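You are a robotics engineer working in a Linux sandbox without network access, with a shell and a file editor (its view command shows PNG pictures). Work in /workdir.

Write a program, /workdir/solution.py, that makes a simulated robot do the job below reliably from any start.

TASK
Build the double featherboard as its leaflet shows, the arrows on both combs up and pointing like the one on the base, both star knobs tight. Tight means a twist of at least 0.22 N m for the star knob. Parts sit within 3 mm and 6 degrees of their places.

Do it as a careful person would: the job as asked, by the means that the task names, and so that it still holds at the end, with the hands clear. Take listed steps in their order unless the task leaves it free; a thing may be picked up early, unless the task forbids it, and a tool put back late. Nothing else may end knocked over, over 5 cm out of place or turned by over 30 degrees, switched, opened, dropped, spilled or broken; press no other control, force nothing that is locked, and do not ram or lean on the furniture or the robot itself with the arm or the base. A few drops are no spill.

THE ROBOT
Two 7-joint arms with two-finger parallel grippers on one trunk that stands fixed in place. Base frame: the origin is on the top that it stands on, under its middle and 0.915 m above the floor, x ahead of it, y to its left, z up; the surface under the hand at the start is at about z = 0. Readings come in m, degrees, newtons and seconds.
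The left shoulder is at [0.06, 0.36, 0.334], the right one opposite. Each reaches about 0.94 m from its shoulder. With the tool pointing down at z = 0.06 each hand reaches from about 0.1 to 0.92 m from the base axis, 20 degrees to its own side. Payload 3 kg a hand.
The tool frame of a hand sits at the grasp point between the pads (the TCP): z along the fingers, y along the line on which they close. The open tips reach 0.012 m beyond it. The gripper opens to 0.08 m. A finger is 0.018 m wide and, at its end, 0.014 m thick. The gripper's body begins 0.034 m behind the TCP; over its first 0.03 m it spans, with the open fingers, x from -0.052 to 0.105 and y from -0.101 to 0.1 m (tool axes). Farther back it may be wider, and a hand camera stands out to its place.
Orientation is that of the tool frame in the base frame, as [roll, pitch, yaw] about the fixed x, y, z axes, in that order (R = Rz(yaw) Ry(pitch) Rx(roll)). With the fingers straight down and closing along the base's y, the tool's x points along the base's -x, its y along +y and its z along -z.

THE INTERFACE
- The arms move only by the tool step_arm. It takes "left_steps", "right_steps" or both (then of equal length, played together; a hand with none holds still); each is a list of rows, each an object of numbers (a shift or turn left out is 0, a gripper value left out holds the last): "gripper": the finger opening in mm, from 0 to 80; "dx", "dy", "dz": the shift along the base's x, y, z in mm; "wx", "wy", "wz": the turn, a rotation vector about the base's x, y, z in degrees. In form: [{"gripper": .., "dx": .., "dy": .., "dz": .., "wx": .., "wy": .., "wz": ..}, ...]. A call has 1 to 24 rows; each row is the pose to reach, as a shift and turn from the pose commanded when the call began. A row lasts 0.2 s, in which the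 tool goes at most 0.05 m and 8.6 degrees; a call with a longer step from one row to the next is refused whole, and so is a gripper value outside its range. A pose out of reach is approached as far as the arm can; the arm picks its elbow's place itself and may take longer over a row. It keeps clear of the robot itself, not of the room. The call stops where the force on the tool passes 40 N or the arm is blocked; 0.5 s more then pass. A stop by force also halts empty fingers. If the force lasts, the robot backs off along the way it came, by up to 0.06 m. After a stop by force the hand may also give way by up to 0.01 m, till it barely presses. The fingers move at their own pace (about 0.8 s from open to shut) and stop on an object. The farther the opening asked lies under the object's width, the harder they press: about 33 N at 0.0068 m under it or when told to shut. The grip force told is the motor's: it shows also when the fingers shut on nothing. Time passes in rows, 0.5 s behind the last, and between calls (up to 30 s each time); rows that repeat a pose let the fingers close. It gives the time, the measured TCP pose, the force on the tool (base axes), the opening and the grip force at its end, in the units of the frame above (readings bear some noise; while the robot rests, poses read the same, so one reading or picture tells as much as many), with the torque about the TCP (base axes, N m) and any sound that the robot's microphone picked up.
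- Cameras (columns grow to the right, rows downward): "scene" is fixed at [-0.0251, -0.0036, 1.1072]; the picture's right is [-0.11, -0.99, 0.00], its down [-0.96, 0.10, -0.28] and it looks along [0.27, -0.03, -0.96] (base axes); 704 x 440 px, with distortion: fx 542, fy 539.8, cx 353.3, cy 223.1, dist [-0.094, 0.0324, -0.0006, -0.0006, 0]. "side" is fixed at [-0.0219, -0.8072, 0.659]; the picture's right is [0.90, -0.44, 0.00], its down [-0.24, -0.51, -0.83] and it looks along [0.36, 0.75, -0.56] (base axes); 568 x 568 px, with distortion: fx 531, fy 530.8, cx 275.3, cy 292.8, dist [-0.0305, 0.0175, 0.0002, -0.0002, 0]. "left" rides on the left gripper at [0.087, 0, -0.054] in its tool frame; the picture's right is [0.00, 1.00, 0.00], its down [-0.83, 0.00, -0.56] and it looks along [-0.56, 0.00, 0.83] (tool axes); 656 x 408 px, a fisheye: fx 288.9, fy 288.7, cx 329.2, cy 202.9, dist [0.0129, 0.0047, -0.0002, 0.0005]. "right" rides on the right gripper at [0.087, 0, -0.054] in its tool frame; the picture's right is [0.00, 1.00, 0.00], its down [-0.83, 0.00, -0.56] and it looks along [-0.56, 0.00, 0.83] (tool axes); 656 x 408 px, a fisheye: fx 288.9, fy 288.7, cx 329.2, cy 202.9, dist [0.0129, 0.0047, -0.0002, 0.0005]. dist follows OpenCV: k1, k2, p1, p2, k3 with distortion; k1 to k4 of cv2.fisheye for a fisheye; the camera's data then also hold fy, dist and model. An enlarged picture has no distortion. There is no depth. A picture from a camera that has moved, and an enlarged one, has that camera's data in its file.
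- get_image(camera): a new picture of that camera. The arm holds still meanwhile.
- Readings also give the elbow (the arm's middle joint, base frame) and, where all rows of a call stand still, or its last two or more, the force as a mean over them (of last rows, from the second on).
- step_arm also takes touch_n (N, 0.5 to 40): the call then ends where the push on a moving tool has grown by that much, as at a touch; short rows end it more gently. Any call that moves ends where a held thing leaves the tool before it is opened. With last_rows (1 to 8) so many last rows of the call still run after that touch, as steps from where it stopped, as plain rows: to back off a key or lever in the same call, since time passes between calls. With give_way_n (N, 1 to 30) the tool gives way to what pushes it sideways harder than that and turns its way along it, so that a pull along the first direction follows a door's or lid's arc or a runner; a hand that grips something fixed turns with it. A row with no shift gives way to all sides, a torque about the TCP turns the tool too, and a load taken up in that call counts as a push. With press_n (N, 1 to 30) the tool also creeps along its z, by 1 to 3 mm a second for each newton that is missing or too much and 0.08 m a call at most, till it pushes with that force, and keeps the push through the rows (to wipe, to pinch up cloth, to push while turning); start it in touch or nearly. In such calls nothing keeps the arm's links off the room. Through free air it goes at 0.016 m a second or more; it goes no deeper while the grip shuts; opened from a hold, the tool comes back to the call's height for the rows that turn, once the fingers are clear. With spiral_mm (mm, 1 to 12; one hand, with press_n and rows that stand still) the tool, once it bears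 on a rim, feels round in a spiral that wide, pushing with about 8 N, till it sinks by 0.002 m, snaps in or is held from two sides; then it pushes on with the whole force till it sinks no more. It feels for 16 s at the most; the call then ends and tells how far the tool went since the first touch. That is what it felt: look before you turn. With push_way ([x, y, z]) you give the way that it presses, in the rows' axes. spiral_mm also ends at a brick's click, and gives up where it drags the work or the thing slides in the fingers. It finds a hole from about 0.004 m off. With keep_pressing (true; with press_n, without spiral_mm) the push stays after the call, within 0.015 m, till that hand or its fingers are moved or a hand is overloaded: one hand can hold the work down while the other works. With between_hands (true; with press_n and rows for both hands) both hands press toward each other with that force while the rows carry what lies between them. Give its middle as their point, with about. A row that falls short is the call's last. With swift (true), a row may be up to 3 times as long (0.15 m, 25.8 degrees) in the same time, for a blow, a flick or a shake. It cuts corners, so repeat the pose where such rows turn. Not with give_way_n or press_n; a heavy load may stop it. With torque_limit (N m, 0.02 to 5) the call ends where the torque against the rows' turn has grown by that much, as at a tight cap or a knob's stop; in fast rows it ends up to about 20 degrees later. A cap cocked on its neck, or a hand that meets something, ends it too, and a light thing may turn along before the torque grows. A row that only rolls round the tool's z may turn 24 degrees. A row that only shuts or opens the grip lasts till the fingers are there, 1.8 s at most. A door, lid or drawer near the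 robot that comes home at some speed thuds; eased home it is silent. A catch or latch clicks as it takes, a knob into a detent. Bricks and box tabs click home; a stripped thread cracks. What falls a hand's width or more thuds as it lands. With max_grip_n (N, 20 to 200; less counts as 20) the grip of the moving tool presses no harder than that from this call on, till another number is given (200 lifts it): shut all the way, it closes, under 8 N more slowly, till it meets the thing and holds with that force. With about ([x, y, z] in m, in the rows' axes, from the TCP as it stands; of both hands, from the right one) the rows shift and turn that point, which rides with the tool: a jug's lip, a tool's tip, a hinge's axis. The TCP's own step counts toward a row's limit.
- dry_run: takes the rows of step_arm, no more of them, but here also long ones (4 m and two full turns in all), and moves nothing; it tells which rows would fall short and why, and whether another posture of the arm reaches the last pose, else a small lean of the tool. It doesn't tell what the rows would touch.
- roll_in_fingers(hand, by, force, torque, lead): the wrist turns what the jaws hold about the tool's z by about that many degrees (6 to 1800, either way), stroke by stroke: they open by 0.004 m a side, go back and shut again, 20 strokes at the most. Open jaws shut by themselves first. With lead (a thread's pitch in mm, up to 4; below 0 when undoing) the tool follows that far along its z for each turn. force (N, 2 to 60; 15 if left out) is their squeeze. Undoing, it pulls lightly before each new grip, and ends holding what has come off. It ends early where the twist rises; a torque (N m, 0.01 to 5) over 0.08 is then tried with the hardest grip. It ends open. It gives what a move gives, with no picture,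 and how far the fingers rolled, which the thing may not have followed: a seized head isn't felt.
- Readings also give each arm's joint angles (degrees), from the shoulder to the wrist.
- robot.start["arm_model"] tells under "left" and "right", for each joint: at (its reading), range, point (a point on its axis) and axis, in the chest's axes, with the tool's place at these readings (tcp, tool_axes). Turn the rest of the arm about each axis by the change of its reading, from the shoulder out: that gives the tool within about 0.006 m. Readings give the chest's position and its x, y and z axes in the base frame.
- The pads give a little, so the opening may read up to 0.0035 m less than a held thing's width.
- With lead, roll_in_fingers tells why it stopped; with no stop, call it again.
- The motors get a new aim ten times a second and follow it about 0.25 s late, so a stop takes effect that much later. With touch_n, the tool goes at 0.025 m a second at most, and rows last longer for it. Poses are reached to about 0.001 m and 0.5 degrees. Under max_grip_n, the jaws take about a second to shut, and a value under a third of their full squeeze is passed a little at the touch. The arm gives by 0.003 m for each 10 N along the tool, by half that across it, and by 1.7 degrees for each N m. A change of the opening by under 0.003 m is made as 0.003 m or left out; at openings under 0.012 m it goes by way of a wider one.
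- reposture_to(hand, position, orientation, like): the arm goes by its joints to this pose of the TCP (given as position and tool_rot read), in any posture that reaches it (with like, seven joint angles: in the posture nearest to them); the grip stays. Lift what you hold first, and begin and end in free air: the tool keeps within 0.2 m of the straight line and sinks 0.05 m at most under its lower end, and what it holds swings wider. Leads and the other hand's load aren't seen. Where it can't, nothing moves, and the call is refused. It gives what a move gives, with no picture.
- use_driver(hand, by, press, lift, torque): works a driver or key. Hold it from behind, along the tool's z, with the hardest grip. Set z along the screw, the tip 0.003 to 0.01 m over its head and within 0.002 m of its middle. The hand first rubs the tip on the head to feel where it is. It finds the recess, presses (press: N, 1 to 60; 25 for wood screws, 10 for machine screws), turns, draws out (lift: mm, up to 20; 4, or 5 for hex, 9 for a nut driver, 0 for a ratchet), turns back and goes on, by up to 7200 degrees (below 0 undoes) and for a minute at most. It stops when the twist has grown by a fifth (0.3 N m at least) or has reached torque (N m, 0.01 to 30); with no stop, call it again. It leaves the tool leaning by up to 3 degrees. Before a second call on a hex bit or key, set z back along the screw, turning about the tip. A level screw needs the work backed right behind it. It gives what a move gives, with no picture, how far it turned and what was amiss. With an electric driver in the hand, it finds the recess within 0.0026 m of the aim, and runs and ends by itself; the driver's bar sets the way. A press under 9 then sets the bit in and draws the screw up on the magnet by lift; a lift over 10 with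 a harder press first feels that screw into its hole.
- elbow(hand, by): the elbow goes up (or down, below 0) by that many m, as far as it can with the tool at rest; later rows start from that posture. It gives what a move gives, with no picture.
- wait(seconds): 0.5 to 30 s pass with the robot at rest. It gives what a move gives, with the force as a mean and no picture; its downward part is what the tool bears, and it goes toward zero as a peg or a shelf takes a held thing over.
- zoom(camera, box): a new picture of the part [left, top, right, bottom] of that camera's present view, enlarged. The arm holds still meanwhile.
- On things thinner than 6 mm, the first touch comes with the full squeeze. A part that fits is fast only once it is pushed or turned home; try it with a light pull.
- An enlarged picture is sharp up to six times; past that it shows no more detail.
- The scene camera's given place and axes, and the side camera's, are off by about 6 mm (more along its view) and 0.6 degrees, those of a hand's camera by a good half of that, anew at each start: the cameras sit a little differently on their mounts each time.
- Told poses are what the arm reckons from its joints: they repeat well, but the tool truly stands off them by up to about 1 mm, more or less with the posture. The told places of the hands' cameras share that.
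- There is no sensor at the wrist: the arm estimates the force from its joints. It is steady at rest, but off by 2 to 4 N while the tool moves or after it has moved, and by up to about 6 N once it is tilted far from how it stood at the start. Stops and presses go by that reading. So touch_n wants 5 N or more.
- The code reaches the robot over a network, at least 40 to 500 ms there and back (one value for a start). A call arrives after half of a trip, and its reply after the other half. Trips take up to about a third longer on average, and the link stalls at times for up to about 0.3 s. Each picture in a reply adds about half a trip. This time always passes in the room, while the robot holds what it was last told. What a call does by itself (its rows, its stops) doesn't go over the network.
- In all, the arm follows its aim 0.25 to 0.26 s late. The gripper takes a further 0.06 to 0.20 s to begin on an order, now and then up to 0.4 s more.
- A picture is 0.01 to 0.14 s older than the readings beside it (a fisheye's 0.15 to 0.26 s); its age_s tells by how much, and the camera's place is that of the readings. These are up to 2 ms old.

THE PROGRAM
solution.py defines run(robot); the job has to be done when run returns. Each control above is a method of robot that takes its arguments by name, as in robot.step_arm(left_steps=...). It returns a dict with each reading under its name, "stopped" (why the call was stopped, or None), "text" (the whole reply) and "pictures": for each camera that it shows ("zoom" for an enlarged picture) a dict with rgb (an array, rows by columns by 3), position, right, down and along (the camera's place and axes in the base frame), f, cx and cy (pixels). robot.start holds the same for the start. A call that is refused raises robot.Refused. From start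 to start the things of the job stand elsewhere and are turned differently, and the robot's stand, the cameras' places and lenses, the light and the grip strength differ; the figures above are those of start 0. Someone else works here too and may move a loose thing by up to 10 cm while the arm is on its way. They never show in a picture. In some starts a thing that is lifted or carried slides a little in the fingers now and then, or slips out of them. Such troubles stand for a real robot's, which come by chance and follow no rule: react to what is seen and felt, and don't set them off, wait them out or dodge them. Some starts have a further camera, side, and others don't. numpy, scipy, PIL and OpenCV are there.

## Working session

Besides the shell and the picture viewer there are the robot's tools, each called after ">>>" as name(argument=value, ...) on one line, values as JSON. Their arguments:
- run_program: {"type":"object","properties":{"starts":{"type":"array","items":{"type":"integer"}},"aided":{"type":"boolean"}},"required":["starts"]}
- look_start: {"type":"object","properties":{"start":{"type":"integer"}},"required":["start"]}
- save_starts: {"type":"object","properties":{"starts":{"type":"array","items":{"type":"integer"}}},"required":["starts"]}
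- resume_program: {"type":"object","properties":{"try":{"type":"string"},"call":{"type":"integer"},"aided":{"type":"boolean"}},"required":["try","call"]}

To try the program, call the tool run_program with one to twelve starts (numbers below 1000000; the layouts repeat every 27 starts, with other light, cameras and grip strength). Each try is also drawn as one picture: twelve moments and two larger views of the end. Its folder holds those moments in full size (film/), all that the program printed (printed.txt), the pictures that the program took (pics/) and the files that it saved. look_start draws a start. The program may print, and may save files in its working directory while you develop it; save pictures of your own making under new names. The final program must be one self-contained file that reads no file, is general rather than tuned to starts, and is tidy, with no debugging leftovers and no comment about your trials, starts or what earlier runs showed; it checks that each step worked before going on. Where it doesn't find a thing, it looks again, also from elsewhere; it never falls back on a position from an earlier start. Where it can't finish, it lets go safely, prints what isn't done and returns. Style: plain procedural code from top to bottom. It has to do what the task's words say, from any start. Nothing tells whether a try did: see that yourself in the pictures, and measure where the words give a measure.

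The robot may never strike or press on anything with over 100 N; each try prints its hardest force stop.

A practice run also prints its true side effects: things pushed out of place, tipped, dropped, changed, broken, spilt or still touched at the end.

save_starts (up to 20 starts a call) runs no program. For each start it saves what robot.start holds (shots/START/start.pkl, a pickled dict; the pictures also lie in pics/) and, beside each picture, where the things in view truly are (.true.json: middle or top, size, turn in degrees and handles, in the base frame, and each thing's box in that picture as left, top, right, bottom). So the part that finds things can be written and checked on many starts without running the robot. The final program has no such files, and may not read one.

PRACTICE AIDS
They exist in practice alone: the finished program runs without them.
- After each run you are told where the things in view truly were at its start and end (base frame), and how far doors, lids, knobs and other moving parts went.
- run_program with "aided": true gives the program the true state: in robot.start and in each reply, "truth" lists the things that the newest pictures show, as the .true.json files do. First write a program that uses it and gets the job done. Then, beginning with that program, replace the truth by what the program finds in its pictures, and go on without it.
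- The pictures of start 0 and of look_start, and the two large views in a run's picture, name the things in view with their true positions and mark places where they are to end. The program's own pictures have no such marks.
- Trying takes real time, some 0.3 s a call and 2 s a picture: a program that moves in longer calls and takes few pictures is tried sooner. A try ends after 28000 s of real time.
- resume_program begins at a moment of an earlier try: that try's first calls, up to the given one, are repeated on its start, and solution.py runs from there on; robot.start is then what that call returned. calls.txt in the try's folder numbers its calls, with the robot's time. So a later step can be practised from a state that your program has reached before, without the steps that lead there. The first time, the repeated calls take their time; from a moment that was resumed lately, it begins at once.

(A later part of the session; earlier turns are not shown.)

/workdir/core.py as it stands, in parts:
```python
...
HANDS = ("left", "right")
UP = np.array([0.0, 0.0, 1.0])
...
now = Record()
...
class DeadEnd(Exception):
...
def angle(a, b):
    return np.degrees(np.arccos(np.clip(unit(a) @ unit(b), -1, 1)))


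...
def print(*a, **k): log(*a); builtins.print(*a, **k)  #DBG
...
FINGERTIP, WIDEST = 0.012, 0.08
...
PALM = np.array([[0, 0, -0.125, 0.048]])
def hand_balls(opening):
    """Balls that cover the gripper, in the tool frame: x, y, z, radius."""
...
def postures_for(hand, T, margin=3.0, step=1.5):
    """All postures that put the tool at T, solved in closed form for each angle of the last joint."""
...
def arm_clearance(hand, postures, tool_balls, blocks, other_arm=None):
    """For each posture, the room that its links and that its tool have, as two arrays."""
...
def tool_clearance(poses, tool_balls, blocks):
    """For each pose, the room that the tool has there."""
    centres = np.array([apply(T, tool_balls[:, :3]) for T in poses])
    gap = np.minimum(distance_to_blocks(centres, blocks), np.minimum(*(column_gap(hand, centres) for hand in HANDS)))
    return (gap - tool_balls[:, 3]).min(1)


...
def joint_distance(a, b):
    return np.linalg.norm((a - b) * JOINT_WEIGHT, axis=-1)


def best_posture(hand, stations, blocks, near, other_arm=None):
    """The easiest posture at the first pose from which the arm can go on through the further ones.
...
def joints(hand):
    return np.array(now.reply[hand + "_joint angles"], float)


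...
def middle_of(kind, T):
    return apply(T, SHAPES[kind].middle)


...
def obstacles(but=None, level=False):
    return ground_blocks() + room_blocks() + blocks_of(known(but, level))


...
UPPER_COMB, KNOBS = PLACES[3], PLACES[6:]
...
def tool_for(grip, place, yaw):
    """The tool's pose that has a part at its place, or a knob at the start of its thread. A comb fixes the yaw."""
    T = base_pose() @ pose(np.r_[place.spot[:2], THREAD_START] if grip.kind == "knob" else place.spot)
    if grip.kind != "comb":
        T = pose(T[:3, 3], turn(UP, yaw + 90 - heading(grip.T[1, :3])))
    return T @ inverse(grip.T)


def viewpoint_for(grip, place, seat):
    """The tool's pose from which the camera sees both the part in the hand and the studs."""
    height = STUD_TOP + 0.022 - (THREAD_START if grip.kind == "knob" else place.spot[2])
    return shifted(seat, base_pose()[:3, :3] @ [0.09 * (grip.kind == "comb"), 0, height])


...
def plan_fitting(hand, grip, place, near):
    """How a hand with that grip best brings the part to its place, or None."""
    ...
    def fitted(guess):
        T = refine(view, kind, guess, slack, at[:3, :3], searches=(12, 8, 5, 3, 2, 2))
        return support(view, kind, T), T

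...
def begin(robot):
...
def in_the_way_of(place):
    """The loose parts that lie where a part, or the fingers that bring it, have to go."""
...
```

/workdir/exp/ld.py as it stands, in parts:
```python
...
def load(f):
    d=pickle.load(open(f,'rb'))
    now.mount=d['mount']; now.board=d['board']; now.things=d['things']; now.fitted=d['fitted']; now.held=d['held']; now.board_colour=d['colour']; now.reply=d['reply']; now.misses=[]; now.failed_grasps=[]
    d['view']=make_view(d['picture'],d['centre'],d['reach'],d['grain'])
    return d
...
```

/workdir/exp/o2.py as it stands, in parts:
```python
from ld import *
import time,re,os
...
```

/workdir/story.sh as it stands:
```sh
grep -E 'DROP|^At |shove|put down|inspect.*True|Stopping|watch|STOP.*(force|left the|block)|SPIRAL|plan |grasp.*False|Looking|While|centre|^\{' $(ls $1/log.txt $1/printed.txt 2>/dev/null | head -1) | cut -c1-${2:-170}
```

```bash
cd /workdir && awk '/^\[563\]/,/^\[700\]/' runs/043_start182/log.txt | cut -c1-230 | head -80
```

```text
[563] base right 0.55 at [0.2612 0.1003 0.0118] moved [ 0.6066  0.1466 -0.1822] yaw 0.1
[563] inspect right first knob 0.61 True off [-0.1833  0.0267 -0.2594] tilt 0.2 yaw -8.8
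[563] watch 0.72 [ 0.3693  0.4337 -0.0963] tilt 0.0 yaw -0.9
[563] plan right knob plan_fitting lean 10 yaw -88 cost 185 403
[574] hover right knob 0.67 then 0.66 colour True at [ 0.2402 -0.2743  0.024 ] moved [ 0.2  2.6 11.9] tilt 0
[586] grasp right knob True opening 0.0353 off [ 0.6511 -0.3222 -0.5556]
[590] held right knob 0.45 0.53 shift [ 0.1351 -0.4038 -0.2536] turn [-0.1822 -0.3284 -0.0461]
[590] put down right knob tilt 2 at [ 0.2852 -0.2181  0.0242] lean 8
[602] plan left knob plan_fitting lean 10 yaw -45 cost 20 228
[614] hover left knob 0.41 then 0.41 colour True at [ 0.2854 -0.2162  0.024 ] moved [-0.2  2.3 -0.7] tilt 0
[630] grasp left knob True opening 0.0353 off [ 0.375  -0.3956 -0.2629]
[634] held left knob 0.44 0.52 shift [-0.8  0.1  0.3] turn [-0.2682  0.0263 -0.2129]
[634] put down left knob tilt 0 at [ 0.2852 -0.2181  0.024 ] lean 0
[645] plan left knob plan_fitting lean 0 yaw -105 cost 0 255
[650] hover left knob 0.53 then 0.47 colour True at [ 0.2861 -0.2173  0.024 ] moved [1.1 1.4 0.5] tilt 0
[663] grasp left knob True opening 0.0353 off [-0.2222 -0.1555  0.0411]
[667] held left knob 0.49 0.57 shift [-1.   0.2  0.7] turn [0.0059 0.1846 0.4775]
[667] put down left knob tilt 0 at [ 0.2852 -0.2181  0.024 ] lean 0
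[679] plan left knob plan_fitting lean 0 yaw -90 cost 0 208
[682] hover left knob 0.53 then 0.47 colour True at [ 0.2866 -0.2173  0.024 ] moved [0.5 0.9 0.8] tilt 0
[695] grasp left knob True opening 0.0355 off [ 0.1957 -0.4024  0.2413]
[699] held left knob 0.51 0.59 shift [-1.4  0.2  0.7] turn [-0.0915  0.3146  0.5794]
[699] put down left knob tilt 0 at [ 0.2852 -0.2181  0.024 ] lean 0
[711] plan left knob plan_fitting lean 0 yaw 60 cost 40 435
[720] hover left knob 0.49 then 0.42 colour True at [ 0.2848 -0.2214  0.024 ] moved [-1.1 -2.2  0.9] tilt 0
[733] grasp left knob True opening 0.0353 off [-0.0788  0.3814  0.4435]
[737] held left knob 0.50 0.58 shift [-0.7 -0.5  0.8] turn [-0.2679  0.3469 -0.2596]
[737] put down left knob tilt 0 at [ 0.2852 -0.2181  0.024 ] lean 0
[748] plan left knob plan_fitting lean 0 yaw -270 cost 0 238
[751] hover left knob 0.51 then 0.48 colour True at [ 0.2856 -0.2193  0.024 ] moved [-0.  -0.7  0.8] tilt 0
[764] grasp left knob True opening 0.0353 off [0.3 0.1 0.7]
[768] held left knob 0.50 0.58 shift [-1.3 -0.2  0.7] turn [-0.4688  0.4641 -0.1242]
[768] put down left knob tilt 1 at [ 0.2852 -0.2181  0.0241] lean 0
[779] plan left knob plan_fitting lean 0 yaw -270 cost 0 263
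[781] hover left knob 0.53 then 0.51 colour True at [ 0.2855 -0.2201  0.024 ] moved [-0.3 -1.3  0.8] tilt 0
[794] grasp left knob True opening 0.0353 off [ 0.095  -0.0352  0.0389]
[798] held left knob 0.48 0.56 shift [-1.3 -0.1  1. ] turn [-0.2086  0.368  -0.1655]
[798] put down left knob tilt 0 at [ 0.2852 -0.2181  0.024 ] lean 0
[808] plan left knob plan_fitting lean 0 yaw 90 cost 0 262
[812] hover left knob 0.52 then 0.50 colour True at [ 0.2852 -0.2198  0.024 ] moved [ 0.  -1.   0.9] tilt 0
[824] grasp left knob True opening 0.0355 off [-0.0084 -0.2926  0.5409]
[827] held left knob 0.52 0.60 shift [-1.3 -0.4  0.7] turn [-0.5941  0.2484  0.2631]
[827] put down left knob tilt 1 at [ 0.2852 -0.2181  0.0241] lean 0
[839] plan left knob plan_fitting lean 0 yaw 90 cost 0 239
[842] hover left knob 0.53 then 0.49 colour True at [ 0.2854 -0.2192  0.024 ] moved [-0.4 -1.2  0.7] tilt 0
[854] grasp left knob True opening 0.0353 off [ 0.2669  0.0102 -0.0601]
[858] held left knob 0.49 0.57 shift [-1.1 -0.4  0.6] turn [-0.361   0.4686 -0.1154]
[858] put down left knob tilt 1 at [ 0.2852 -0.2181  0.0241] lean 0
[869] plan right knob plan_fitting lean 1 yaw -30 cost 0 229
[882] hover right knob 0.50 then 0.48 colour True at [ 0.285  -0.2176  0.024 ] moved [0.1608 0.5957 0.6663] tilt 0
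[882] plan left knob plan_setting_down lean 0 yaw -90 cost 0 138
[898] hover left knob 0.52 then 0.49 colour True at [ 0.2853 -0.2159  0.024 ] moved [ 0.3  1.7 -0. ] tilt 0
[911] grasp left knob True opening 0.0353 off [0.1027 0.3354 0.1415]
[915] held left knob 0.51 0.59 shift [-0.8  0.4  0.6] turn [-0.13   -0.0008  0.2687]
[915] put down left knob tilt 0 at [ 0.2852 -0.2181  0.024 ] lean 0
[927] plan left knob plan_fitting lean 0 yaw 60 cost 40 435
[938] hover left knob 0.47 then 0.38 colour True at [ 0.2848 -0.2213  0.024 ] moved [-1.3 -2.3  0.7] tilt 0
[951] grasp left knob True opening 0.0353 off [0.1 0.7 0.5]
[955] held left knob 0.51 0.59 shift [-0.4519 -0.0807  0.5023] turn [-0.2611  0.4473 -0.2442]
[955] put down left knob tilt 1 at [ 0.2852 -0.2181  0.0241] lean 0
[967] plan left knob plan_fitting lean 0 yaw -270 cost 0 239
[970] hover left knob 0.56 then 0.51 colour True at [ 0.2852 -0.2199  0.024 ] moved [-0.1 -0.9  0.7] tilt 0
[984] grasp left knob True opening 0.0353 off [-0.1438  0.0665  0.2404]
[988] held left knob 0.48 0.56 shift [-1.3 -0.3  0.4] turn [-0.436   0.0465 -0.1228]
[988] put down left knob tilt 0 at [ 0.2852 -0.2181  0.024 ] lean 0
[1000] plan left knob plan_fitting lean 1 yaw -270 cost 0 239
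[1003] hover left knob 0.57 then 0.55 colour True at [ 0.2858 -0.2189  0.024 ] moved [-0.2 -1.   0.6] tilt 0
[1016] grasp left knob True opening 0.0353 off [-0.4508 -0.2129 -0.1596]
[1020] held left knob 0.45 0.53 shift [-0.8 -0.4  0.6] turn [-0.4785  0.5605  0.2591]
[1020] put down left knob tilt 1 at [ 0.2852 -0.2181  0.0241] lean 0
[1031] plan left knob plan_fitting lean 1 yaw 90 cost 0 210
[1034] hover left knob 0.53 then 0.50 colour True at [ 0.2847 -0.2197  0.024 ] moved [-0.1 -1.1  0.6] tilt 0
[1049] grasp left knob True opening 0.0353 off [0.2307 0.0558 0.3424]
[1053] held left knob 0.44 0.52 shift [-1.3 -0.5  0.4] turn [-0.  -0.7  0.2]
[1053] put down left knob tilt 1 at [ 0.2852 -0.2181  0.0241] lean 0
Stopping: the second knob kept going wrong
[1072] crept [0.3 0.6 1.4] [0.05 0.17 0.5 ] 94
Not done: the second knob is not fitted, the second knob is not tight
```

```bash
cd /workdir && cat src/a_zdbg.py exp/ld.py; ls runs/043_start182 | grep -E "_(5[6-9][0-9]|6[0-4][0-9])_" ; cat src/e_room.py
```

```text
import sys, time, pickle  #DBG
np.set_printoptions(precision=4, suppress=True, linewidth=200)  #DBG
import builtins  #DBG
def log(*a):  #DBG
    with open('log.txt', 'a') as f: builtins.print(*a, file=f)  #DBG
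def print(*a, **k): log(*a); builtins.print(*a, **k)  #DBG
def dbg(*a):  #DBG
    log(f"[{now.reply['time_s']:.0f}]", *[np.round(x, 4 if np.abs(x).max() < 0.7 and x.size == 3 and False else (1 if np.abs(x).max() > 0.7 else 4)) if isinstance(x, np.ndarray) else x for x in a])  #DBG
def draw(view, items, name):  #DBG
    now.drawn = getattr(now, 'drawn', 0) + 1  #DBG
    im = np.clip(255 * (view.image / np.percentile(view.image, 99.5)) ** 0.8, 0, 255).astype(np.uint8)[:, :, ::-1].copy()  #DBG
    for kind, T, others in items:  #DBG
        for u in visible_edges(view, kind, T, others)[1]: cv2.circle(im, tuple(u.round().astype(int)), 1, (0, 0, 255), -1)  #DBG
    cv2.imwrite(f"v{now.drawn:03d}_{now.reply['time_s']:.0f}_{name}.jpg", im)  #DBG
    pickle.dump(dict(picture=view.picture, items=items, mount=now.mount, board=now.board, things=now.things, fitted=now.fitted, held=now.held, colour=now.board_colour, reply={k: v for k, v in now.reply.items() if k != 'pictures'}, centre=on_plane(view, [view.half, view.half], middle_of(items[0][0], items[0][1]), view.T[:3, 2]), reach=view.half * view.grain, grain=view.grain), open(f"v{now.drawn:03d}_{now.reply['time_s']:.0f}_{name}.pkl", 'wb'))  #DBG
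import sys,pickle,glob,numpy as np,cv2
sys.path.insert(0,'/workdir')
import core
from core import *
np.set_printoptions(precision=2,suppress=True,linewidth=200)
def load(f):
    d=pickle.load(open(f,'rb'))
    now.mount=d['mount']; now.board=d['board']; now.things=d['things']; now.fitted=d['fitted']; now.held=d['held']; now.board_colour=d['colour']; now.reply=d['reply']; now.misses=[]; now.failed_grasps=[]
    d['view']=make_view(d['picture'],d['centre'],d['reach'],d['grain'])
    return d
def show(view,items):
    im=np.clip(255*(view.image/np.percentile(view.image,99.5))**0.8,0,255).astype(np.uint8)[:,:,::-1].copy()
    for kind,T,others in items:
        for u in visible_edges(view,kind,T,others)[1]: cv2.circle(im,tuple(u.round().astype(int)),1,(0,0,255),-1)
    return im
v045_563_base.jpg
v045_563_base.pkl
v046_563_inspect.jpg
v046_563_inspect.pkl
v047_563_inspect.jpg
v047_563_inspect.pkl
v048_574_hover.jpg
v048_574_hover.pkl
v049_590_held.jpg
v049_590_held.pkl
v050_614_hover.jpg
v050_614_hover.pkl
v051_634_held.jpg
v051_634_held.pkl

# ---------------------------------------------------------------- the bench

BOARD_SIZE = np.array([0.31, 0.76, 0.012])
BOARD_TOP = 0.012
WALL_ASIDE = 0.59
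RISERS = [(x, -0.235) for x in (-0.09, 0)] + [(x, 0.234 + y) for x in (-0.075, 0.055) for y in (-0.045, 0.045)]


def ground_blocks():
    """The bench top, the kit board and the risers on it."""
    blocks = [block([0, 0, -0.5], [4, 4, 1]), block([0, 0, BOARD_TOP / 2], BOARD_SIZE)]
    blocks += [block([x, y, BOARD_TOP + 0.004], [0.043, 0.012, 0.008]) for x, y in RISERS]
    return [(now.board @ T, half) for T, half in blocks]


def room_blocks():
    """The space round the kit board that the arms keep out of: walls, leaflets, other gear, the camera's post."""
    lean = turn([0, 1, 0], 36)
    around = [block([0, WALL_ASIDE + 0.5, 1], [4, 1, 3]), block([0.87, 0, 1], [1, 4, 3]),
              block(np.array([0.172, 0.05, 0]) + lean @ [0.05, 0, 0.165], [0.1, 0.94, 0.34], lean),
              block([0.22, -0.53, 0.04], [0.2, 0.17, 0.09]), block([-0.04, -0.75, 0.04], [0.15, 0.4, 0.08]),
              block([0.1, -1.09, 0.09], [0.5, 1.0, 0.18])]
    camera_post = [block([-0.04, 0, 0.6], [0.14, 0.09, 1.2]), block([0, 0, 0.03], [0.15, 0.11, 0.06])]
    return [(now.board @ T, half) for T, half in around] + camera_post


def riders(kind, T, level=False):
    """The parts that are fitted on a thing that stands at T: as they were last seen, or else pressed level."""
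    return [Record(kind=part.kind, T=T @ (pose(part.spot) if level and part.kind == "comb" else part.T))
            for part in now.fitted.values() if kind == "base"]


def known(but=None, level=False):
    """All parts whose places are known, except those in the hands."""
    things = [thing for thing in now.things if thing is not but]
    return things + [part for thing in things for part in riders(thing.kind, thing.T, level)]


def blocks_of(things):
    return [(thing.T @ T, half) for thing in things for T, half in SHAPES[thing.kind].blocks]


def obstacles(but=None, level=False):
    return ground_blocks() + room_blocks() + blocks_of(known(but, level))


def bearers(things):
    """The blocks on which a small part may lie."""
    return ground_blocks() + blocks_of(thing for thing in things if thing.kind in LARGE)
```

```bash
cd /workdir && cat src/b_arm.py
```

```text
# ---------------------------------------------------------------- the arms

SHOULDER = {"left": np.array([0.06, 0.36, 0.334]), "right": np.array([0.06, -0.36, 0.334])}
MIRROR = {"left": -1.0, "right": 1.0}
JOINT_LOW = np.array([-164.0, -99, -164, 6, -164, -33, -209])
JOINT_HIGH = np.array([164.0, 99, 164, 174, 164, 179, 119])
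JOINT_WEIGHT = np.array([1.0, 1.0, 0.8, 1.0, 0.7, 0.7, 0.3])
UPPER_ARM = np.array([0.0825, 0, 0.316])
FOREARM = np.array([-0.0825, 0, 0.384])
WRIST = np.array([-0.088, 0, 0.207])
FINGERTIP, WIDEST = 0.012, 0.08

# Balls that cover the links: frame, x, y, z, radius. The first six stay near the shoulder.
LINK_BALLS = np.array(
    [[0, 0, y, 0, 0.07] for y in (-0.065, 0.065)]
    + [[1, 0, 0, z, 0.07] for z in (0.06, 0.13, 0.2)] + [[1, 0.03, 0, 0.26, 0.075]]
    + [[2, 0, y, 0, 0.068] for y in (-0.055, 0.055)]
    + [[2, -0.05, 0, 0.05, 0.08], [2, -0.0825, 0, 0.11, 0.07], [2, -0.0825, 0, 0.17, 0.07]]
    + [[3, 0, y, z, 0.055] for y in (-0.06, 0.06) for z in (-0.15, -0.075, 0)]
    + [[4, 0, 0, 0, 0.06], [4, -0.045, 0, 0, 0.06], [4, -0.088, 0, -0.025, 0.058], [4, -0.088, 0, 0.03, 0.058]])
PALM = np.array([[0, 0, -0.125, 0.048]])


def hand_balls(opening):
    """Balls that cover the gripper, in the tool frame: x, y, z, radius."""
    balls = [[0, 0, -0.125, 0.048], [0.05, 0, -0.085, 0.012], [-0.041, 0, -0.072, 0.017]]
    balls += [[0.092, y, -0.066, 0.017] for y in (-0.007, 0.007)]
    balls += [[x, y, -0.05, 0.005] for x in (-0.048, -0.035) for y in (-0.012, 0, 0.012)]
    balls += [[x, y, -0.125, 0.024] for x in (-0.02, 0.02) for y in (-0.068, 0.068)]
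    balls += [[0, y, z, r] for y in (-0.072, -0.036, 0, 0.036, 0.072) for z, r in ((-0.085, 0.03), (-0.06, 0.027))]
    balls += [[x, y, -0.043, 0.009] for x in (-0.011, 0.011) for y in np.linspace(-0.092, 0.092, 11)]
    for side in (-1, 1):
        balls += [[x, side * (opening / 2 + y), z, 0.003] for x in (-0.006, 0.006)
                  for y in (0.003, 0.011) for z in (-0.003, FINGERTIP - 0.003)]
        balls += [[0, side * (opening / 2 + 0.013), -0.012, 0.009], [0, side * (opening / 2 + 0.018), -0.026, 0.011]]
    return np.array(balls)


def about_z(a):
    c, s, o = np.cos(a), np.sin(a), np.zeros_like(a)
    return np.stack([c, -s, o, s, c, o, o, o, o + 1], -1).reshape(-1, 3, 3)


def about_y(a):
    c, s, o = np.cos(a), np.sin(a), np.zeros_like(a)
    return np.stack([c, o, s, o, o + 1, o, -s, o, c], -1).reshape(-1, 3, 3)


def link_frames(hand, postures):
    """Origins and axes of shoulder, upper arm, elbow, forearm, wrist and tool for each posture."""
    q, m = np.radians(np.atleast_2d(postures)), MIRROR[hand]
    R0 = about_z(m * q[:, 0])
    R1 = R0 @ about_y(q[:, 1]) @ about_z(m * q[:, 2])
    R2 = R1 @ about_y(q[:, 3])
    R3 = R2 @ about_z(m * q[:, 4])
    R4 = R3 @ about_y(q[:, 5])
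    R5 = R4 @ about_z(m * q[:, 6])
    shoulder = np.tile(SHOULDER[hand], (len(q), 1))
    elbow = shoulder + R1 @ UPPER_ARM
    wrist = elbow + R2 @ FOREARM
    return (np.stack([shoulder, shoulder, elbow, wrist, wrist, wrist + R4 @ WRIST], 1),
            np.stack([R0, R1, R2, R3, R4, R5], 1))


def tool_at(hand, posture):
    origins, axes = link_frames(hand, posture)
    return pose(origins[0, 5], axes[0, 5])


def postures_for(hand, T, margin=3.0, step=1.5):
    """All postures that put the tool at T, solved in closed form for each angle of the last joint."""
    m = MIRROR[hand]
    q7 = np.radians(np.arange(JOINT_LOW[6], JOINT_HIGH[6], step))
    R4 = T[:3, :3] @ about_z(-m * q7)
    reach = T[:3, 3] - R4 @ WRIST - SHOULDER[hand]
    a, b = np.linalg.norm(UPPER_ARM), np.linalg.norm(FOREARM)
    bend = ((reach ** 2).sum(1) - a * a - b * b) / (2 * a * b)
    q4 = np.arccos(np.clip(bend, -1, 1)) + np.arcsin(UPPER_ARM[0] / a) - np.arcsin(FOREARM[0] / b)
    in_forearm = about_y(-q4) @ UPPER_ARM + FOREARM
    in_wrist = np.einsum("nji,nj->ni", R4, reach)
    sine = -in_wrist[:, 1] / in_forearm[:, 0]
    ok = (np.abs(bend) < 0.97) & (np.abs(sine) < 1)
    q7, q4, in_forearm, in_wrist, sine, R4 = (v[ok] for v in (q7, q4, in_forearm, in_wrist, sine, R4))
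    found = []
    for q5 in (np.arcsin(sine), np.pi - np.arcsin(sine)):
        q6 = np.arctan2(np.cos(q5) * in_forearm[:, 0], in_forearm[:, 2]) - np.arctan2(in_wrist[:, 0], in_wrist[:, 2])
        R1 = R4 @ about_y(-q6) @ about_z(-q5) @ about_y(-q4)
        for s in (1, -1):
            q1 = np.arctan2(s * R1[:, 1, 2], s * R1[:, 0, 2])
            q2 = s * np.arccos(np.clip(R1[:, 2, 2], -1, 1))
            q3 = np.arctan2(s * R1[:, 2, 1], -s * R1[:, 2, 0])
            found.append(np.stack([m * q1, q2, m * q3, q4, m * q5, q6, q7], 1))
    middle = (JOINT_LOW + JOINT_HIGH) / 2
    q = (np.degrees(np.concatenate(found)) - middle + 180) % 360 - 180 + middle
    return q[((q > JOINT_LOW + margin) & (q < JOINT_HIGH - margin)).all(1)]


def arm_balls(hand, postures, tool_balls):
    """Centres (posture, ball, xyz) and radii of the balls on the links, then of those on the tool."""
    origins, axes = link_frames(hand, postures)
    balls = np.vstack([LINK_BALLS, np.c_[np.full(len(tool_balls), 5), tool_balls]])
    frame = balls[:, 0].astype(int)
    return origins[:, frame] + np.einsum("nbij,bj->nbi", axes[:, frame], balls[:, 1:4]), balls[:, 4]


def other(hand):
    return HANDS[1 - HANDS.index(hand)]


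def column_gap(hand, points):
    """Distance from points to the space round an arm's column that the robot does not go into."""
    aside = np.linalg.norm(points[..., :2] - SHOULDER[hand][:2], axis=-1)
    radius = np.interp(points[..., 2], [0.14, 0.25], [0.104, 0.112])
    return np.hypot(aside, np.maximum(points[..., 2] - 0.35, 0)) - radius


def ball_gaps(centres, their_centres, their_radii):
    """For each centre, its distance to the nearest of those balls."""
    square = (centres ** 2).sum(-1)[..., None] + (their_centres ** 2).sum(-1) - 2 * centres @ their_centres.T
    return (np.sqrt(np.maximum(square, 0)) - their_radii).min(-1)


def arm_cover(hand, posture):
    """Centres and radii of the balls that cover an arm in that posture, with its hand as it is."""
    centres, radii = arm_balls(hand, posture, tool_cover(hand))
    return centres[0], radii


def arm_clearance(hand, postures, tool_balls, blocks, other_arm=None):
    """For each posture, the room that its links and that its tool have, as two arrays."""
    centres, radii = arm_balls(hand, postures, tool_balls)
    gap = np.minimum(distance_to_blocks(centres, blocks), column_gap(other(hand), centres))
    n = len(LINK_BALLS)
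    gap[:, 11:] = np.minimum(gap[:, 11:], column_gap(hand, centres[:, 11:]))
    if other_arm is not None:
        gap = np.minimum(gap, ball_gaps(centres, *other_arm) - 0.025)
    own = np.linalg.norm(centres[:, n:, None] - centres[:, None, :6], axis=-1) - radii[:6]
    gap[:, n:] = np.minimum(gap[:, n:], own.min(-1))
    gap -= radii
    return gap[:, :n].min(1), gap[:, n:].min(1)


def tool_clearance(poses, tool_balls, blocks):
    """For each pose, the room that the tool has there."""
    centres = np.array([apply(T, tool_balls[:, :3]) for T in poses])
    gap = np.minimum(distance_to_blocks(centres, blocks), np.minimum(*(column_gap(hand, centres) for hand in HANDS)))
    return (gap - tool_balls[:, 3]).min(1)


def posture_cost(hand, postures):
    """Low for easy postures: the elbow high, the wrist unflipped, the joints far from their limits."""
    slack = np.minimum(postures - JOINT_LOW, JOINT_HIGH - postures)
    elbow = link_frames(hand, postures)[0][:, 2]
    return (4 * np.maximum(0, 15 - slack).sum(1) + 600 * np.maximum(0, 0.58 - elbow[:, 2])
            + 0.25 * np.abs(postures[:, [0, 2, 4]]).sum(1))


def joint_distance(a, b):
    return np.linalg.norm((a - b) * JOINT_WEIGHT, axis=-1)


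def best_posture(hand, stations, blocks, near, other_arm=None):
    """The easiest posture at the first pose from which the arm can go on through the further ones.

    Returns its cost and the posture, or None if there is none.
    """
    chain = [postures_for(hand, stations[0])]
    for T in stations[1:]:
        further = postures_for(hand, T, margin=2.0)
        if not len(further) or not len(chain[0]):
            return None
        jumps = joint_distance(chain[-1][:, None], further[None])
        chain.append(further[jumps.argmin(1)])
        chain = [q[jumps.min(1) < 40] for q in chain]
    if not len(chain[0]):
        return None
    change = joint_distance(chain[0], near)
    cost = np.mean([posture_cost(hand, q) for q in chain], 0)
    cost += 2.0 * change - 70 if is_close(tool_at(hand, near), stations[0]) else 0.4 * change
    order = np.argsort(cost)
    for batch in (order[:24:4], order[24::8]):
        if len(batch):
            links, wrist = arm_clearance(hand, np.concatenate([q[batch] for q in chain]), PALM, blocks, other_arm)
            room = np.minimum(links, wrist + 0.01).reshape(len(chain), -1).min(0)
            total = np.where(room > 0.012, cost[batch] + 2000 * np.maximum(0, 0.04 - room), np.inf)
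            if np.isfinite(total.min()):
                return total.min(), chain[0][batch[total.argmin()]]
    return None


# ---------------------------------------------------------------- moving

def command(name, **arguments):
    """Calls the robot and checks that the hands still have what they held. Returns why it stopped early, or None."""
    try:
        now.reply = getattr(now.robot, name)(**arguments)
    except now.robot.Refused as refusal:
        raise Refusal(f"{name} was refused: {refusal}")
    now.is_still = name == "wait"
    if now.reply['time_s'] > 3000: raise SystemExit('too long')  #DBG
    if now.reply['stopped'] and 'as much as was asked' not in now.reply['stopped']: dbg('STOP', name, now.reply['stopped'][:150])  #DBG
    for hand, grip in now.held.items():
        if grip and opening(hand) < grip.width - 0.007:
            now.held[hand], now.spot = None, apply(tool(hand) @ grip.T, SHAPES[grip.kind].middle)
            raise Trouble(f"a {grip.kind} slipped out of the {hand} hand")
    return now.reply["stopped"]


def play(hand, rows, **options):
    """Plays rows with one hand. Returns why they stopped early, or None."""
    return command("step_arm", **{hand + "_steps": rows}, **options)


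def settle():
    """Lets the arms come to rest: they creep on after a move, and a picture is older than the readings beside it."""
    if not now.is_still:
        was = [tool(hand) for hand in HANDS]  #DBG
        command("wait", seconds=0.5)
        now.crept = getattr(now, 'crept', []) + [max((round(1000 * float(np.linalg.norm(tool(hand)[:3, 3] - T[:3, 3])), 1), round(float(turn_between(tool(hand), T)), 1)) for hand, T in zip(HANDS, was))]  #DBG


def joints(hand):
    return np.array(now.reply[hand + "_joint angles"], float)


def tool(hand):
    axes = Rotation.from_euler("xyz", now.reply[hand + "_tool_rot"], degrees=True).as_matrix()
    return pose(now.reply[hand + "_position"], axes)


def opening(hand):
    return now.reply[hand + "_opening"]


def twist(hand):
    return now.reply[hand + "_torque"][2]


def cover_with(grip):
    cover = SHAPES[grip.kind].balls
    return np.vstack([hand_balls(grip.width), np.c_[apply(grip.T, cover[:, :3]), cover[:, 3]]])


def tool_cover(hand):
    """Balls that cover the gripper and what it holds."""
    return cover_with(now.held[hand]) if now.held[hand] else hand_balls(opening(hand))


def leg_is_free(hand, a, b, balls, blocks, other_arm, ends):
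    """Whether the straight way between two postures is clear; near the ends it may be as tight as there."""
    way = np.linspace(a, b, int(joint_distance(a, b) / 2.5) + 3)
    links, tool_gap = arm_clearance(hand, way, balls, blocks, other_arm)
    tcp = link_frames(hand, way)[0][:, 5]
    need_links, need_tool = np.full(len(way), 0.015), np.full(len(way), 0.025)
    for posture, link_room, tool_room in ends:
        away = joint_distance(way, posture)
        need_links = np.minimum(need_links, link_room - 0.003 + 0.0002 * away)
        need_tool = np.minimum(need_tool, tool_room - 0.002 + 0.0004 * away)
    return (links > need_links).all() and (tool_gap > need_tool).all() and tcp[:, 2].max() < 0.62


def raised(hand, posture, by):
    options = postures_for(hand, shifted(tool_at(hand, posture), by))
    return options[[joint_distance(options, posture).argmin()]] if len(options) else np.empty((0, 7))


def plan_way(hand, goal):
    """Postures that lead from the present one to the goal, found by growing a tree from each end."""
    start, around = joints(hand), (tool_cover(hand), obstacles(), arm_cover(other(hand), joints(other(hand))))
    ends = [(q, *(gap[0] for gap in arm_clearance(hand, q, *around))) for q in (start, goal)]
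    if min(ends[1][1:]) < 0.002:
        raise Trouble(f"the {hand} arm has no room where it is to go")

    def free(a, b):
        return leg_is_free(hand, a, b, *around, ends)

    if free(start, goal):
        return [goal]
    trees = [[[start]], [[goal]]]
    tries = [(side, q) for lift in (0.05, 0.1, 0.18) for side, end in enumerate((start, goal))
             for q in raised(hand, end, lift * UP)]
    for k in range(400):
        spread = (12 + k / 8) / JOINT_WEIGHT ** 0.5
        q = start + (goal - start) * now.random.random() + now.random.normal(size=7) * spread
        tries.append((k % 2, np.clip(q, JOINT_LOW + 5, JOINT_HIGH - 5)))
    for side, q in tries:
        if min(gap[0] for gap in arm_clearance(hand, q, *around)) < 0.015:
            continue
        branch = min(trees[side], key=lambda way: joint_distance(way[-1], q))
        if not free(branch[-1], q):
            continue
        trees[side].append(branch + [q])
        for meeting in sorted(trees[1 - side], key=lambda way: joint_distance(way[-1], q))[:3]:
            if free(q, meeting[-1]):
                way = (branch + [q] + meeting[::-1])[::1 - 2 * side]
                short = [0]
                while short[-1] < len(way) - 1:
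                    i = short[-1]
                    short.append(next(j for j in range(len(way) - 1, i, -1) if j == i + 1 or free(way[i], way[j])))
                return [way[i] for i in short[1:]]
    raise Trouble(f"the {hand} arm finds no clear way")


def split_leg(hand, a, b):
    """Cuts a leg into pieces in which the tool stays near the straight line and hardly sinks."""
    tcp = link_frames(hand, np.linspace(a, b, 11))[0][:, 5]
    stray = np.linalg.norm(tcp - np.linspace(tcp[0], tcp[-1], 11), axis=1).max()
    sink = min(tcp[0, 2], tcp[-1, 2]) - tcp[:, 2].min()
    if stray < 0.1 and sink < 0.025:
        return [b]
    return split_leg(hand, a, (a + b) / 2) + split_leg(hand, (a + b) / 2, b)


def reposture(hand, posture):
    """Goes by the joints to a posture; a way that the robot refuses as a whole is taken in halves."""
    T, start = tool_at(hand, posture), joints(hand)
    angles = Rotation.from_matrix(T[:3, :3]).as_euler("xyz", degrees=True)
    try:
        stopped = command("reposture_to", hand=hand, position=T[:3, 3].tolist(), orientation=angles.tolist(),
                          like=posture.tolist())
    except Refusal:
        dbg('refused', hand, start, posture, 'other', joints(other(hand)))  #DBG
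        if joint_distance(start, posture) < 12:
            raise
        reposture(hand, (start + posture) / 2)
        reposture(hand, posture)
    else:
        if stopped:
            raise Trouble(stopped)


def follow_way(hand, posture):
    if joint_distance(joints(hand), posture) > 1:
        for goal in plan_way(hand, posture):
            for q in split_leg(hand, joints(hand), goal):
                reposture(hand, q)


def arms_gap(hand, way, other_posture):
    """How near an arm that goes through these postures comes to the other one."""
    centres, radii = arm_balls(hand, way, tool_cover(hand))
    return (ball_gaps(centres, *arm_cover(other(hand), other_posture)) - radii).min()


def park(hand, others_way=None):
    """Puts the hand high up on its own side, as clear as can be of the postures that the other arm is to go through."""
    blocks, side, options = obstacles(), -MIRROR[hand], []
    other_arm = arm_cover(other(hand), joints(other(hand)))
    way = joints(other(hand)) if others_way is None else others_way
    for z, y, x in itertools.product((0.36, 0.5), (0.42, 0.54, 0.66, 0.33), (0.42, 0.33)):
        T = pose([x, side * y, z], tool_axes(side * 60 * (y > 0.6)))
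        has_room = tool_clearance([T], tool_cover(hand), blocks)[0] > 0.03
        found = has_room and best_posture(hand, [T], blocks, joints(hand), other_arm)
        if found:
            options.append((arms_gap(other(hand), way, found[1]), found[1]))
            if options[-1][0] > 0.08:
                break
    if options:
        follow_way(hand, best_of(options)[1])


def travel(hand, posture):
    """Takes the arm through free air to a posture; the other arm makes room if it holds nothing."""
    way = np.linspace(joints(hand), posture, 12)
    if not now.held[other(hand)] and arms_gap(hand, way, joints(other(hand))) < 0.07:
        park(other(hand), way)
    follow_way(hand, posture)


def slide(hand, T, stride=0.02, rest=0, **options):
    """Moves the tool to T on a straight line. Returns why it stopped early, or None."""
    while True:
        here = tool(hand)
        shift = T[:3, 3] - here[:3, 3]
        spin = Rotation.from_matrix(T[:3, :3] @ here[:3, :3].T).as_rotvec(degrees=True)
        count = int(max(np.linalg.norm(shift) / stride, np.linalg.norm(spin) / 6)) + 1
        steps = [np.r_[1000 * shift, spin] * min(1.0, k / count) for k in range(1, count + rest + 1)][:24]
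        rows = [dict(zip(("dx", "dy", "dz", "wx", "wy", "wz"), step.tolist())) for step in steps]
        stopped = play(hand, rows, **options)
        to_go = apart(tool(hand)[:3, 3], T[:3, 3])
        if stopped or count <= 24 and to_go < 0.005:
            return stopped
        if to_go > max(0.005, np.linalg.norm(shift) - 0.003):
            return "the arm fell short"


def glide(hand, T, **options):
    """Moves the tool to T on a straight line on which nothing should stop it."""
    stopped = slide(hand, T, **options)
    if stopped:
        raise Trouble(stopped)


def roll(hand, degrees):
    """Turns a hand that points down about its own axis, anticlockwise as seen from above."""
    count = int(abs(degrees) / 20) + 1
    stopped = play(hand, [{"wz": float(degrees * k / count)} for k in range(1, count + 1)])
    if stopped:
        raise Trouble(stopped)


def set_grip(hand, width, force=200):
    if width == 0 or abs(min(width, WIDEST) - opening(hand)) > 0.002:
        play(hand, [{"gripper": 1000 * float(min(width, WIDEST))}], max_grip_n=force)
```

```bash
cd /workdir && export OMP_NUM_THREADS=1 OPENBLAS_NUM_THREADS=1 && cat > exp/q1.py <<'EOF'
from ld import *
import glob
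for f in sorted(glob.glob('/workdir/runs/043_start182/v*held.pkl'))[-13:][:5]:
    d=load(f)
    hand=[h for h in HANDS if now.held[h]][0]
    grip=now.held[hand]; place=KNOBS[1]
    print(f[-20:],hand,'grip',1000*grip.T[:3,3],'lean',angle(grip.T[:3,2],-UP),'width',grip.width)
    print(' things',[(t.kind,middle_of(t.kind,t.T).round(3),round(t.merit,2)) for t in now.things])
    print(' in way',in_the_way_of(place))
    print(' plan',plan_fitting(hand,grip,place,joints(hand)))
    blocks, balls = obstacles(level=True), hand_balls(min(grip.width + 0.012, WIDEST))
    full_turn = [tool_for(grip, place, a) for a in range(0, 360, 20)]
    print(' room',1000*tool_clearance(full_turn, balls, blocks))
    print(' fitted',{k:(1000*v.T[:3,3]).round(1) for k,v in now.fitted.items()})
    for yaw in (0,30,-30,60,-60,90,-90,135,-135,180):
        seat=tool_for(grip,place,yaw); vp=viewpoint_for(grip,place,seat)
        print('  ',yaw,tool_clearance([vp],balls,blocks)[0].round(4), (best_posture(hand,[vp,seat],blocks,joints(hand)) or [None])[0])
EOF
cd exp && cat > /dev/null; sed -i 's/^from ld import \*/from ld import *\nimport pickle\nst=pickle.load(open("\/workdir\/shots\/"+sorted(__import__("os").listdir("\/workdir\/shots"))[0]+"\/start.pkl","rb"))\nclass R: start=st\nbegin(R)/' q1.py && python3 q1.py
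```

```text
82/v051_634_held.pkl left grip [ 0.38  0.   20.74] lean 0.005546771708262178 width 0.0353
 things [('base', array([0.24, 0.1 , 0.03]), np.float64(0.46))]
 in way []
 plan None
 room [18.72 18.72 18.71 18.71 18.71 18.71 18.71 18.72 18.73 18.72 18.72 18.71 18.71 18.71 18.71 18.71 18.72 18.73]
 fitted {'lower comb': array([ 0.3, -0.5, 18.2]), 'first spacer': array([ 0., 45., 30.]), 'second spacer': array([  0., -45.,  30.]), 'upper comb': array([-0.4,  1.4, 51.9]), 'first washer': array([ 0., 45., 64.]), 'second washer': array([  0., -45.,  64.]), 'first knob': array([ -0.2, -45. ,  65.7])}
   0 0.0377 None
   30 0.0371 None
   -30 0.0371 None
   60 0.037 None
   -60 0.037 None
   90 0.0377 None
   -90 0.0377 None
   135 0.0371 None
   -135 0.0371 None
   180 0.0377 None
82/v053_667_held.pkl left grip [-0.22  0.   21.04] lean 0.007835125786115563 width 0.0353
 things [('base', array([0.24, 0.1 , 0.03]), np.float64(0.46))]
 in way []
 plan None
 room [19.03 19.02 19.01 19.01 19.01 19.01 19.02 19.02 19.03 19.03 19.02 19.01 19.01 19.01 19.01 19.02 19.03 19.04]
 fitted {'lower comb': array([ 0.3, -0.5, 18.2]), 'first spacer': array([ 0., 45., 30.]), 'second spacer': array([  0., -45.,  30.]), 'upper comb': array([-0.4,  1.4, 51.9]), 'first washer': array([ 0., 45., 64.]), 'second washer': array([  0., -45.,  64.]), 'first knob': array([ -0.2, -45. ,  65.7])}
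   0 0.0379 None
   30 0.0373 None
   -30 0.0373 None
   60 0.0373 None
   -60 0.0373 None
   90 0.0379 None
   -90 0.0379 None
   135 0.0374 None
   -135 0.0374 None
   180 0.0379 None
82/v055_699_held.pkl left grip [ 0.2   0.   21.24] lean 0.00896181479332096 width 0.0355
 things [('base', array([0.24, 0.1 , 0.03]), np.float64(0.46))]
 in way []
 plan None
 room [19.23 19.22 19.21 19.21 19.21 19.21 19.22 19.22 19.23 19.23 19.22 19.21 19.21 19.21 19.21 19.22 19.23 19.24]
 fitted {'lower comb': array([ 0.3, -0.5, 18.2]), 'first spacer': array([ 0., 45., 30.]), 'second spacer': array([  0., -45.,  30.]), 'upper comb': array([-0.4,  1.4, 51.9]), 'first washer': array([ 0., 45., 64.]), 'second washer': array([  0., -45.,  64.]), 'first knob': array([ -0.2, -45. ,  65.7])}
   0 0.0381 None
   30 0.0376 None
   -30 0.0376 None
   60 0.0375 None
   -60 0.0375 None
   90 0.0381 None
   -90 0.0381 None
   135 0.0376 None
   -135 0.0376 None
   180 0.0381 None
82/v057_737_held.pkl left grip [-0.08  0.   21.44] lean 0.003835120809098187 width 0.0353
 things [('base', array([0.24, 0.1 , 0.03]), np.float64(0.46))]
 in way []
 plan None
 room [19.43 19.42 19.42 19.41 19.41 19.41 19.42 19.43 19.44 19.43 19.42 19.42 19.41 19.41 19.42 19.42 19.43 19.44]
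 fitted {'lower comb': array([ 0.3, -0.5, 18.2]), 'first spacer': array([ 0., 45., 30.]), 'second spacer': array([  0., -45.,  30.]), 'upper comb': array([-0.4,  1.4, 51.9]), 'first washer': array([ 0., 45., 64.]), 'second washer': array([  0., -45.,  64.]), 'first knob': array([ -0.2, -45. ,  65.7])}
   0 0.0383 None
   30 0.0377 None
   -30 0.0377 None
   60 0.0377 None
   -60 0.0377 None
   90 0.0383 None
   -90 0.0383 None
   135 0.0378 None
   -135 0.0378 None
   180 0.0383 None
82/v059_768_held.pkl left grip [ 0.31  0.   21.74] lean 0.004270143238157822 width 0.0353
 things [('base', array([0.24, 0.1 , 0.03]), np.float64(0.46))]
 in way []
 plan None
 room [19.73 19.72 19.71 19.71 19.71 19.71 19.72 19.72 19.73 19.73 19.72 19.71 19.71 19.71 19.71 19.72 19.72 19.73]
 fitted {'lower comb': array([ 0.3, -0.5, 18.2]), 'first spacer': array([ 0., 45., 30.]), 'second spacer': array([  0., -45.,  30.]), 'upper comb': array([-0.4,  1.4, 51.9]), 'first washer': array([ 0., 45., 64.]), 'second washer': array([  0., -45.,  64.]), 'first knob': array([ -0.2, -45. ,  65.7])}
   0 0.0385 None
   30 0.0379 None
   -30 0.0379 None
   60 0.0379 None
   -60 0.0379 None
   90 0.0385 None
   -90 0.0385 None
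   135 0.038 None
   -135 0.038 None
   180 0.0385 None
```

```bash
cd /workdir/exp && export OMP_NUM_THREADS=1 OPENBLAS_NUM_THREADS=1 && cat > q2.py <<'EOF'
from ld import *
import pickle,time
st=pickle.load(open("/workdir/shots/"+sorted(__import__("os").listdir("/workdir/shots"))[0]+"/start.pkl","rb"))
class R: start=st
begin(R)
f='/workdir/runs/043_start182/v051_634_held.pkl'
d=load(f)
grip=now.held['left']; place=KNOBS[1]
blocks=obstacles(level=True)
for hand in HANDS:
  for yaw in (0,30,-30,60,-60,90,-90,135,-135,180):
    seat=tool_for(grip,place,yaw); vp=viewpoint_for(grip,place,seat)
    q0=postures_for(hand,vp); q1=postures_for(hand,seat,margin=2.0)
    if not len(q0) or not len(q1): print(hand,yaw,'none',len(q0),len(q1)); continue
    j=joint_distance(q0[:,None],q1[None]); ok=j.min(1)<40
    a=q0[ok]; b=q1[j.argmin(1)][ok]
    t=time.time()
    l0,w0=arm_clearance(hand,a,PALM,blocks); l1,w1=arm_clearance(hand,b,PALM,blocks)
    room=np.minimum(np.minimum(l0,w0+0.01),np.minimum(l1,w1+0.01))
    k=room.argmax()
    print(hand,yaw,len(q0),ok.sum(),'feasible',(room>0.012).sum(),'best room %.1f'%(1000*room.max()),a[k].round(),'t %.3f'%(time.time()-t), 'found',(best_posture(hand,[vp,seat],blocks,joints(hand)) or [None])[0])
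EOF
python3 q2.py; cd ..; sh story.sh runs/043_start183 200 | tail -12
```

```text
left 0 33 33 feasible 0 best room 0.8 [-70.  69.  96. 168. -80.  70.  97.] t 0.007 found None
left 30 15 15 feasible 0 best room -2.7 [-11. -46.  77. 169.  68.  49.  32.] t 0.004 found None
left -30 33 33 feasible 0 best room 1.2 [-70.  68.  96. 168. -80.  70.  67.] t 0.006 found None
left 60 17 17 feasible 0 best room 0.4 [ -71.   61.   98.  168.  -76.   63. -204.] t 0.005 found None
left -60 33 33 feasible 0 best room 1.5 [-70.  68.  96. 168. -80.  70.  37.] t 0.007 found None
left 90 30 30 feasible 0 best room 0.3 [ -70.   69.   96.  168.  -80.   70. -173.] t 0.005 found None
left -90 33 33 feasible 0 best room 1.7 [-70.  68.  96. 168. -80.  70.   7.] t 0.007 found None
left 135 20 20 feasible 0 best room 0.7 [ 110.  -68.  -84.  168.  -80.   70. -128.] t 0.005 found None
left -135 31 31 feasible 0 best room 1.7 [-70.  68.  96. 168. -80.  70. -38.] t 0.005 found None
left 180 31 31 feasible 0 best room 1.3 [-70.  68.  96. 168. -80.  70. -83.] t 0.006 found None
right 0 99 99 feasible 51 best room 102.7 [ -7.  73.  84. 122. -79.  76. 114.] t 0.015 found 53.31035146168005
right 30 99 99 feasible 51 best room 102.7 [ -0.  47.  71. 124. -58.  55.  76.] t 0.016 found 52.60628952207129
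right -30 77 77 feasible 29 best room 101.0 [ 28.  23.  40. 128. -24.  37. 115.] t 0.011 found 54.690869945297266
right 60 99 99 feasible 51 best room 102.7 [ -2.  51.  73. 124. -62.  57.  48.] t 0.016 found 52.268659496794044
right -60 59 59 feasible 13 best room 102.7 [   4.   39.   65.  125.  -50.   48. -198.] t 0.009 found 109.36416130184361
right 90 99 99 feasible 51 best room 102.7 [  4.  39.  65. 125. -50.  48.  12.] t 0.016 found 52.31376623602355
right -90 49 49 feasible 43 best room 102.7 [  -4.   59.   78.  123.  -69.   64. -160.] t 0.007 found 59.99809744193166
right 135 101 101 feasible 51 best room 102.7 [  3.  42.  67. 125. -53.  50. -32.] t 0.017 found 53.11126053794218
right -135 99 99 feasible 51 best room 102.7 [  -4.   59.   77.  123.  -69.   64. -114.] t 0.015 found 57.061814084917685
right 180 99 99 feasible 51 best room 102.7 [  9.  33.  59. 126. -42.  44. -83.] t 0.017 found 54.72722699321034
[488] inspect right first knob 0.51 True off [0.4 0.3 6.5] tilt 0.4 yaw 25.7
[495] inspect right first knob 0.51 True off [0.4 0.3 6.5] tilt 0.4 yaw 25.7
[682] inspect right first knob 0.61 True off [ 0.2089  0.3465 -0.3196] tilt 0.5 yaw -7.2
[682] watch 0.69 [ 0.5  1.  -0.3] tilt 0.7 yaw -0.5
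[682] plan right knob plan_fitting lean 0 yaw -35 cost 0 50
[737] inspect right second knob 0.58 True off [0.3 0.1 6.4] tilt 0.4 yaw 31.4
[743] inspect right second knob 0.56 True off [0.2 0.2 6.4] tilt 0.3 yaw 31.6
[930] inspect right second knob 0.61 True off [ 0.4414  0.0196 -0.4253] tilt 0.5 yaw 5.5
[930] watch 0.67 [ 0.5579  0.3943 -0.5648] tilt 0.9 yaw -1.0
[936] inspect right first knob 0.62 True off [ 0.1761  0.2447 -0.6455] tilt 0.5 yaw -7.3
[960] inspect right first knob 0.62 True off [ 0.3  0.3 -0.8] tilt 0.5 yaw -8.0
[960] watch 0.68 [ 0.5  0.9 -0.6] tilt 0.8 yaw -0.7
```

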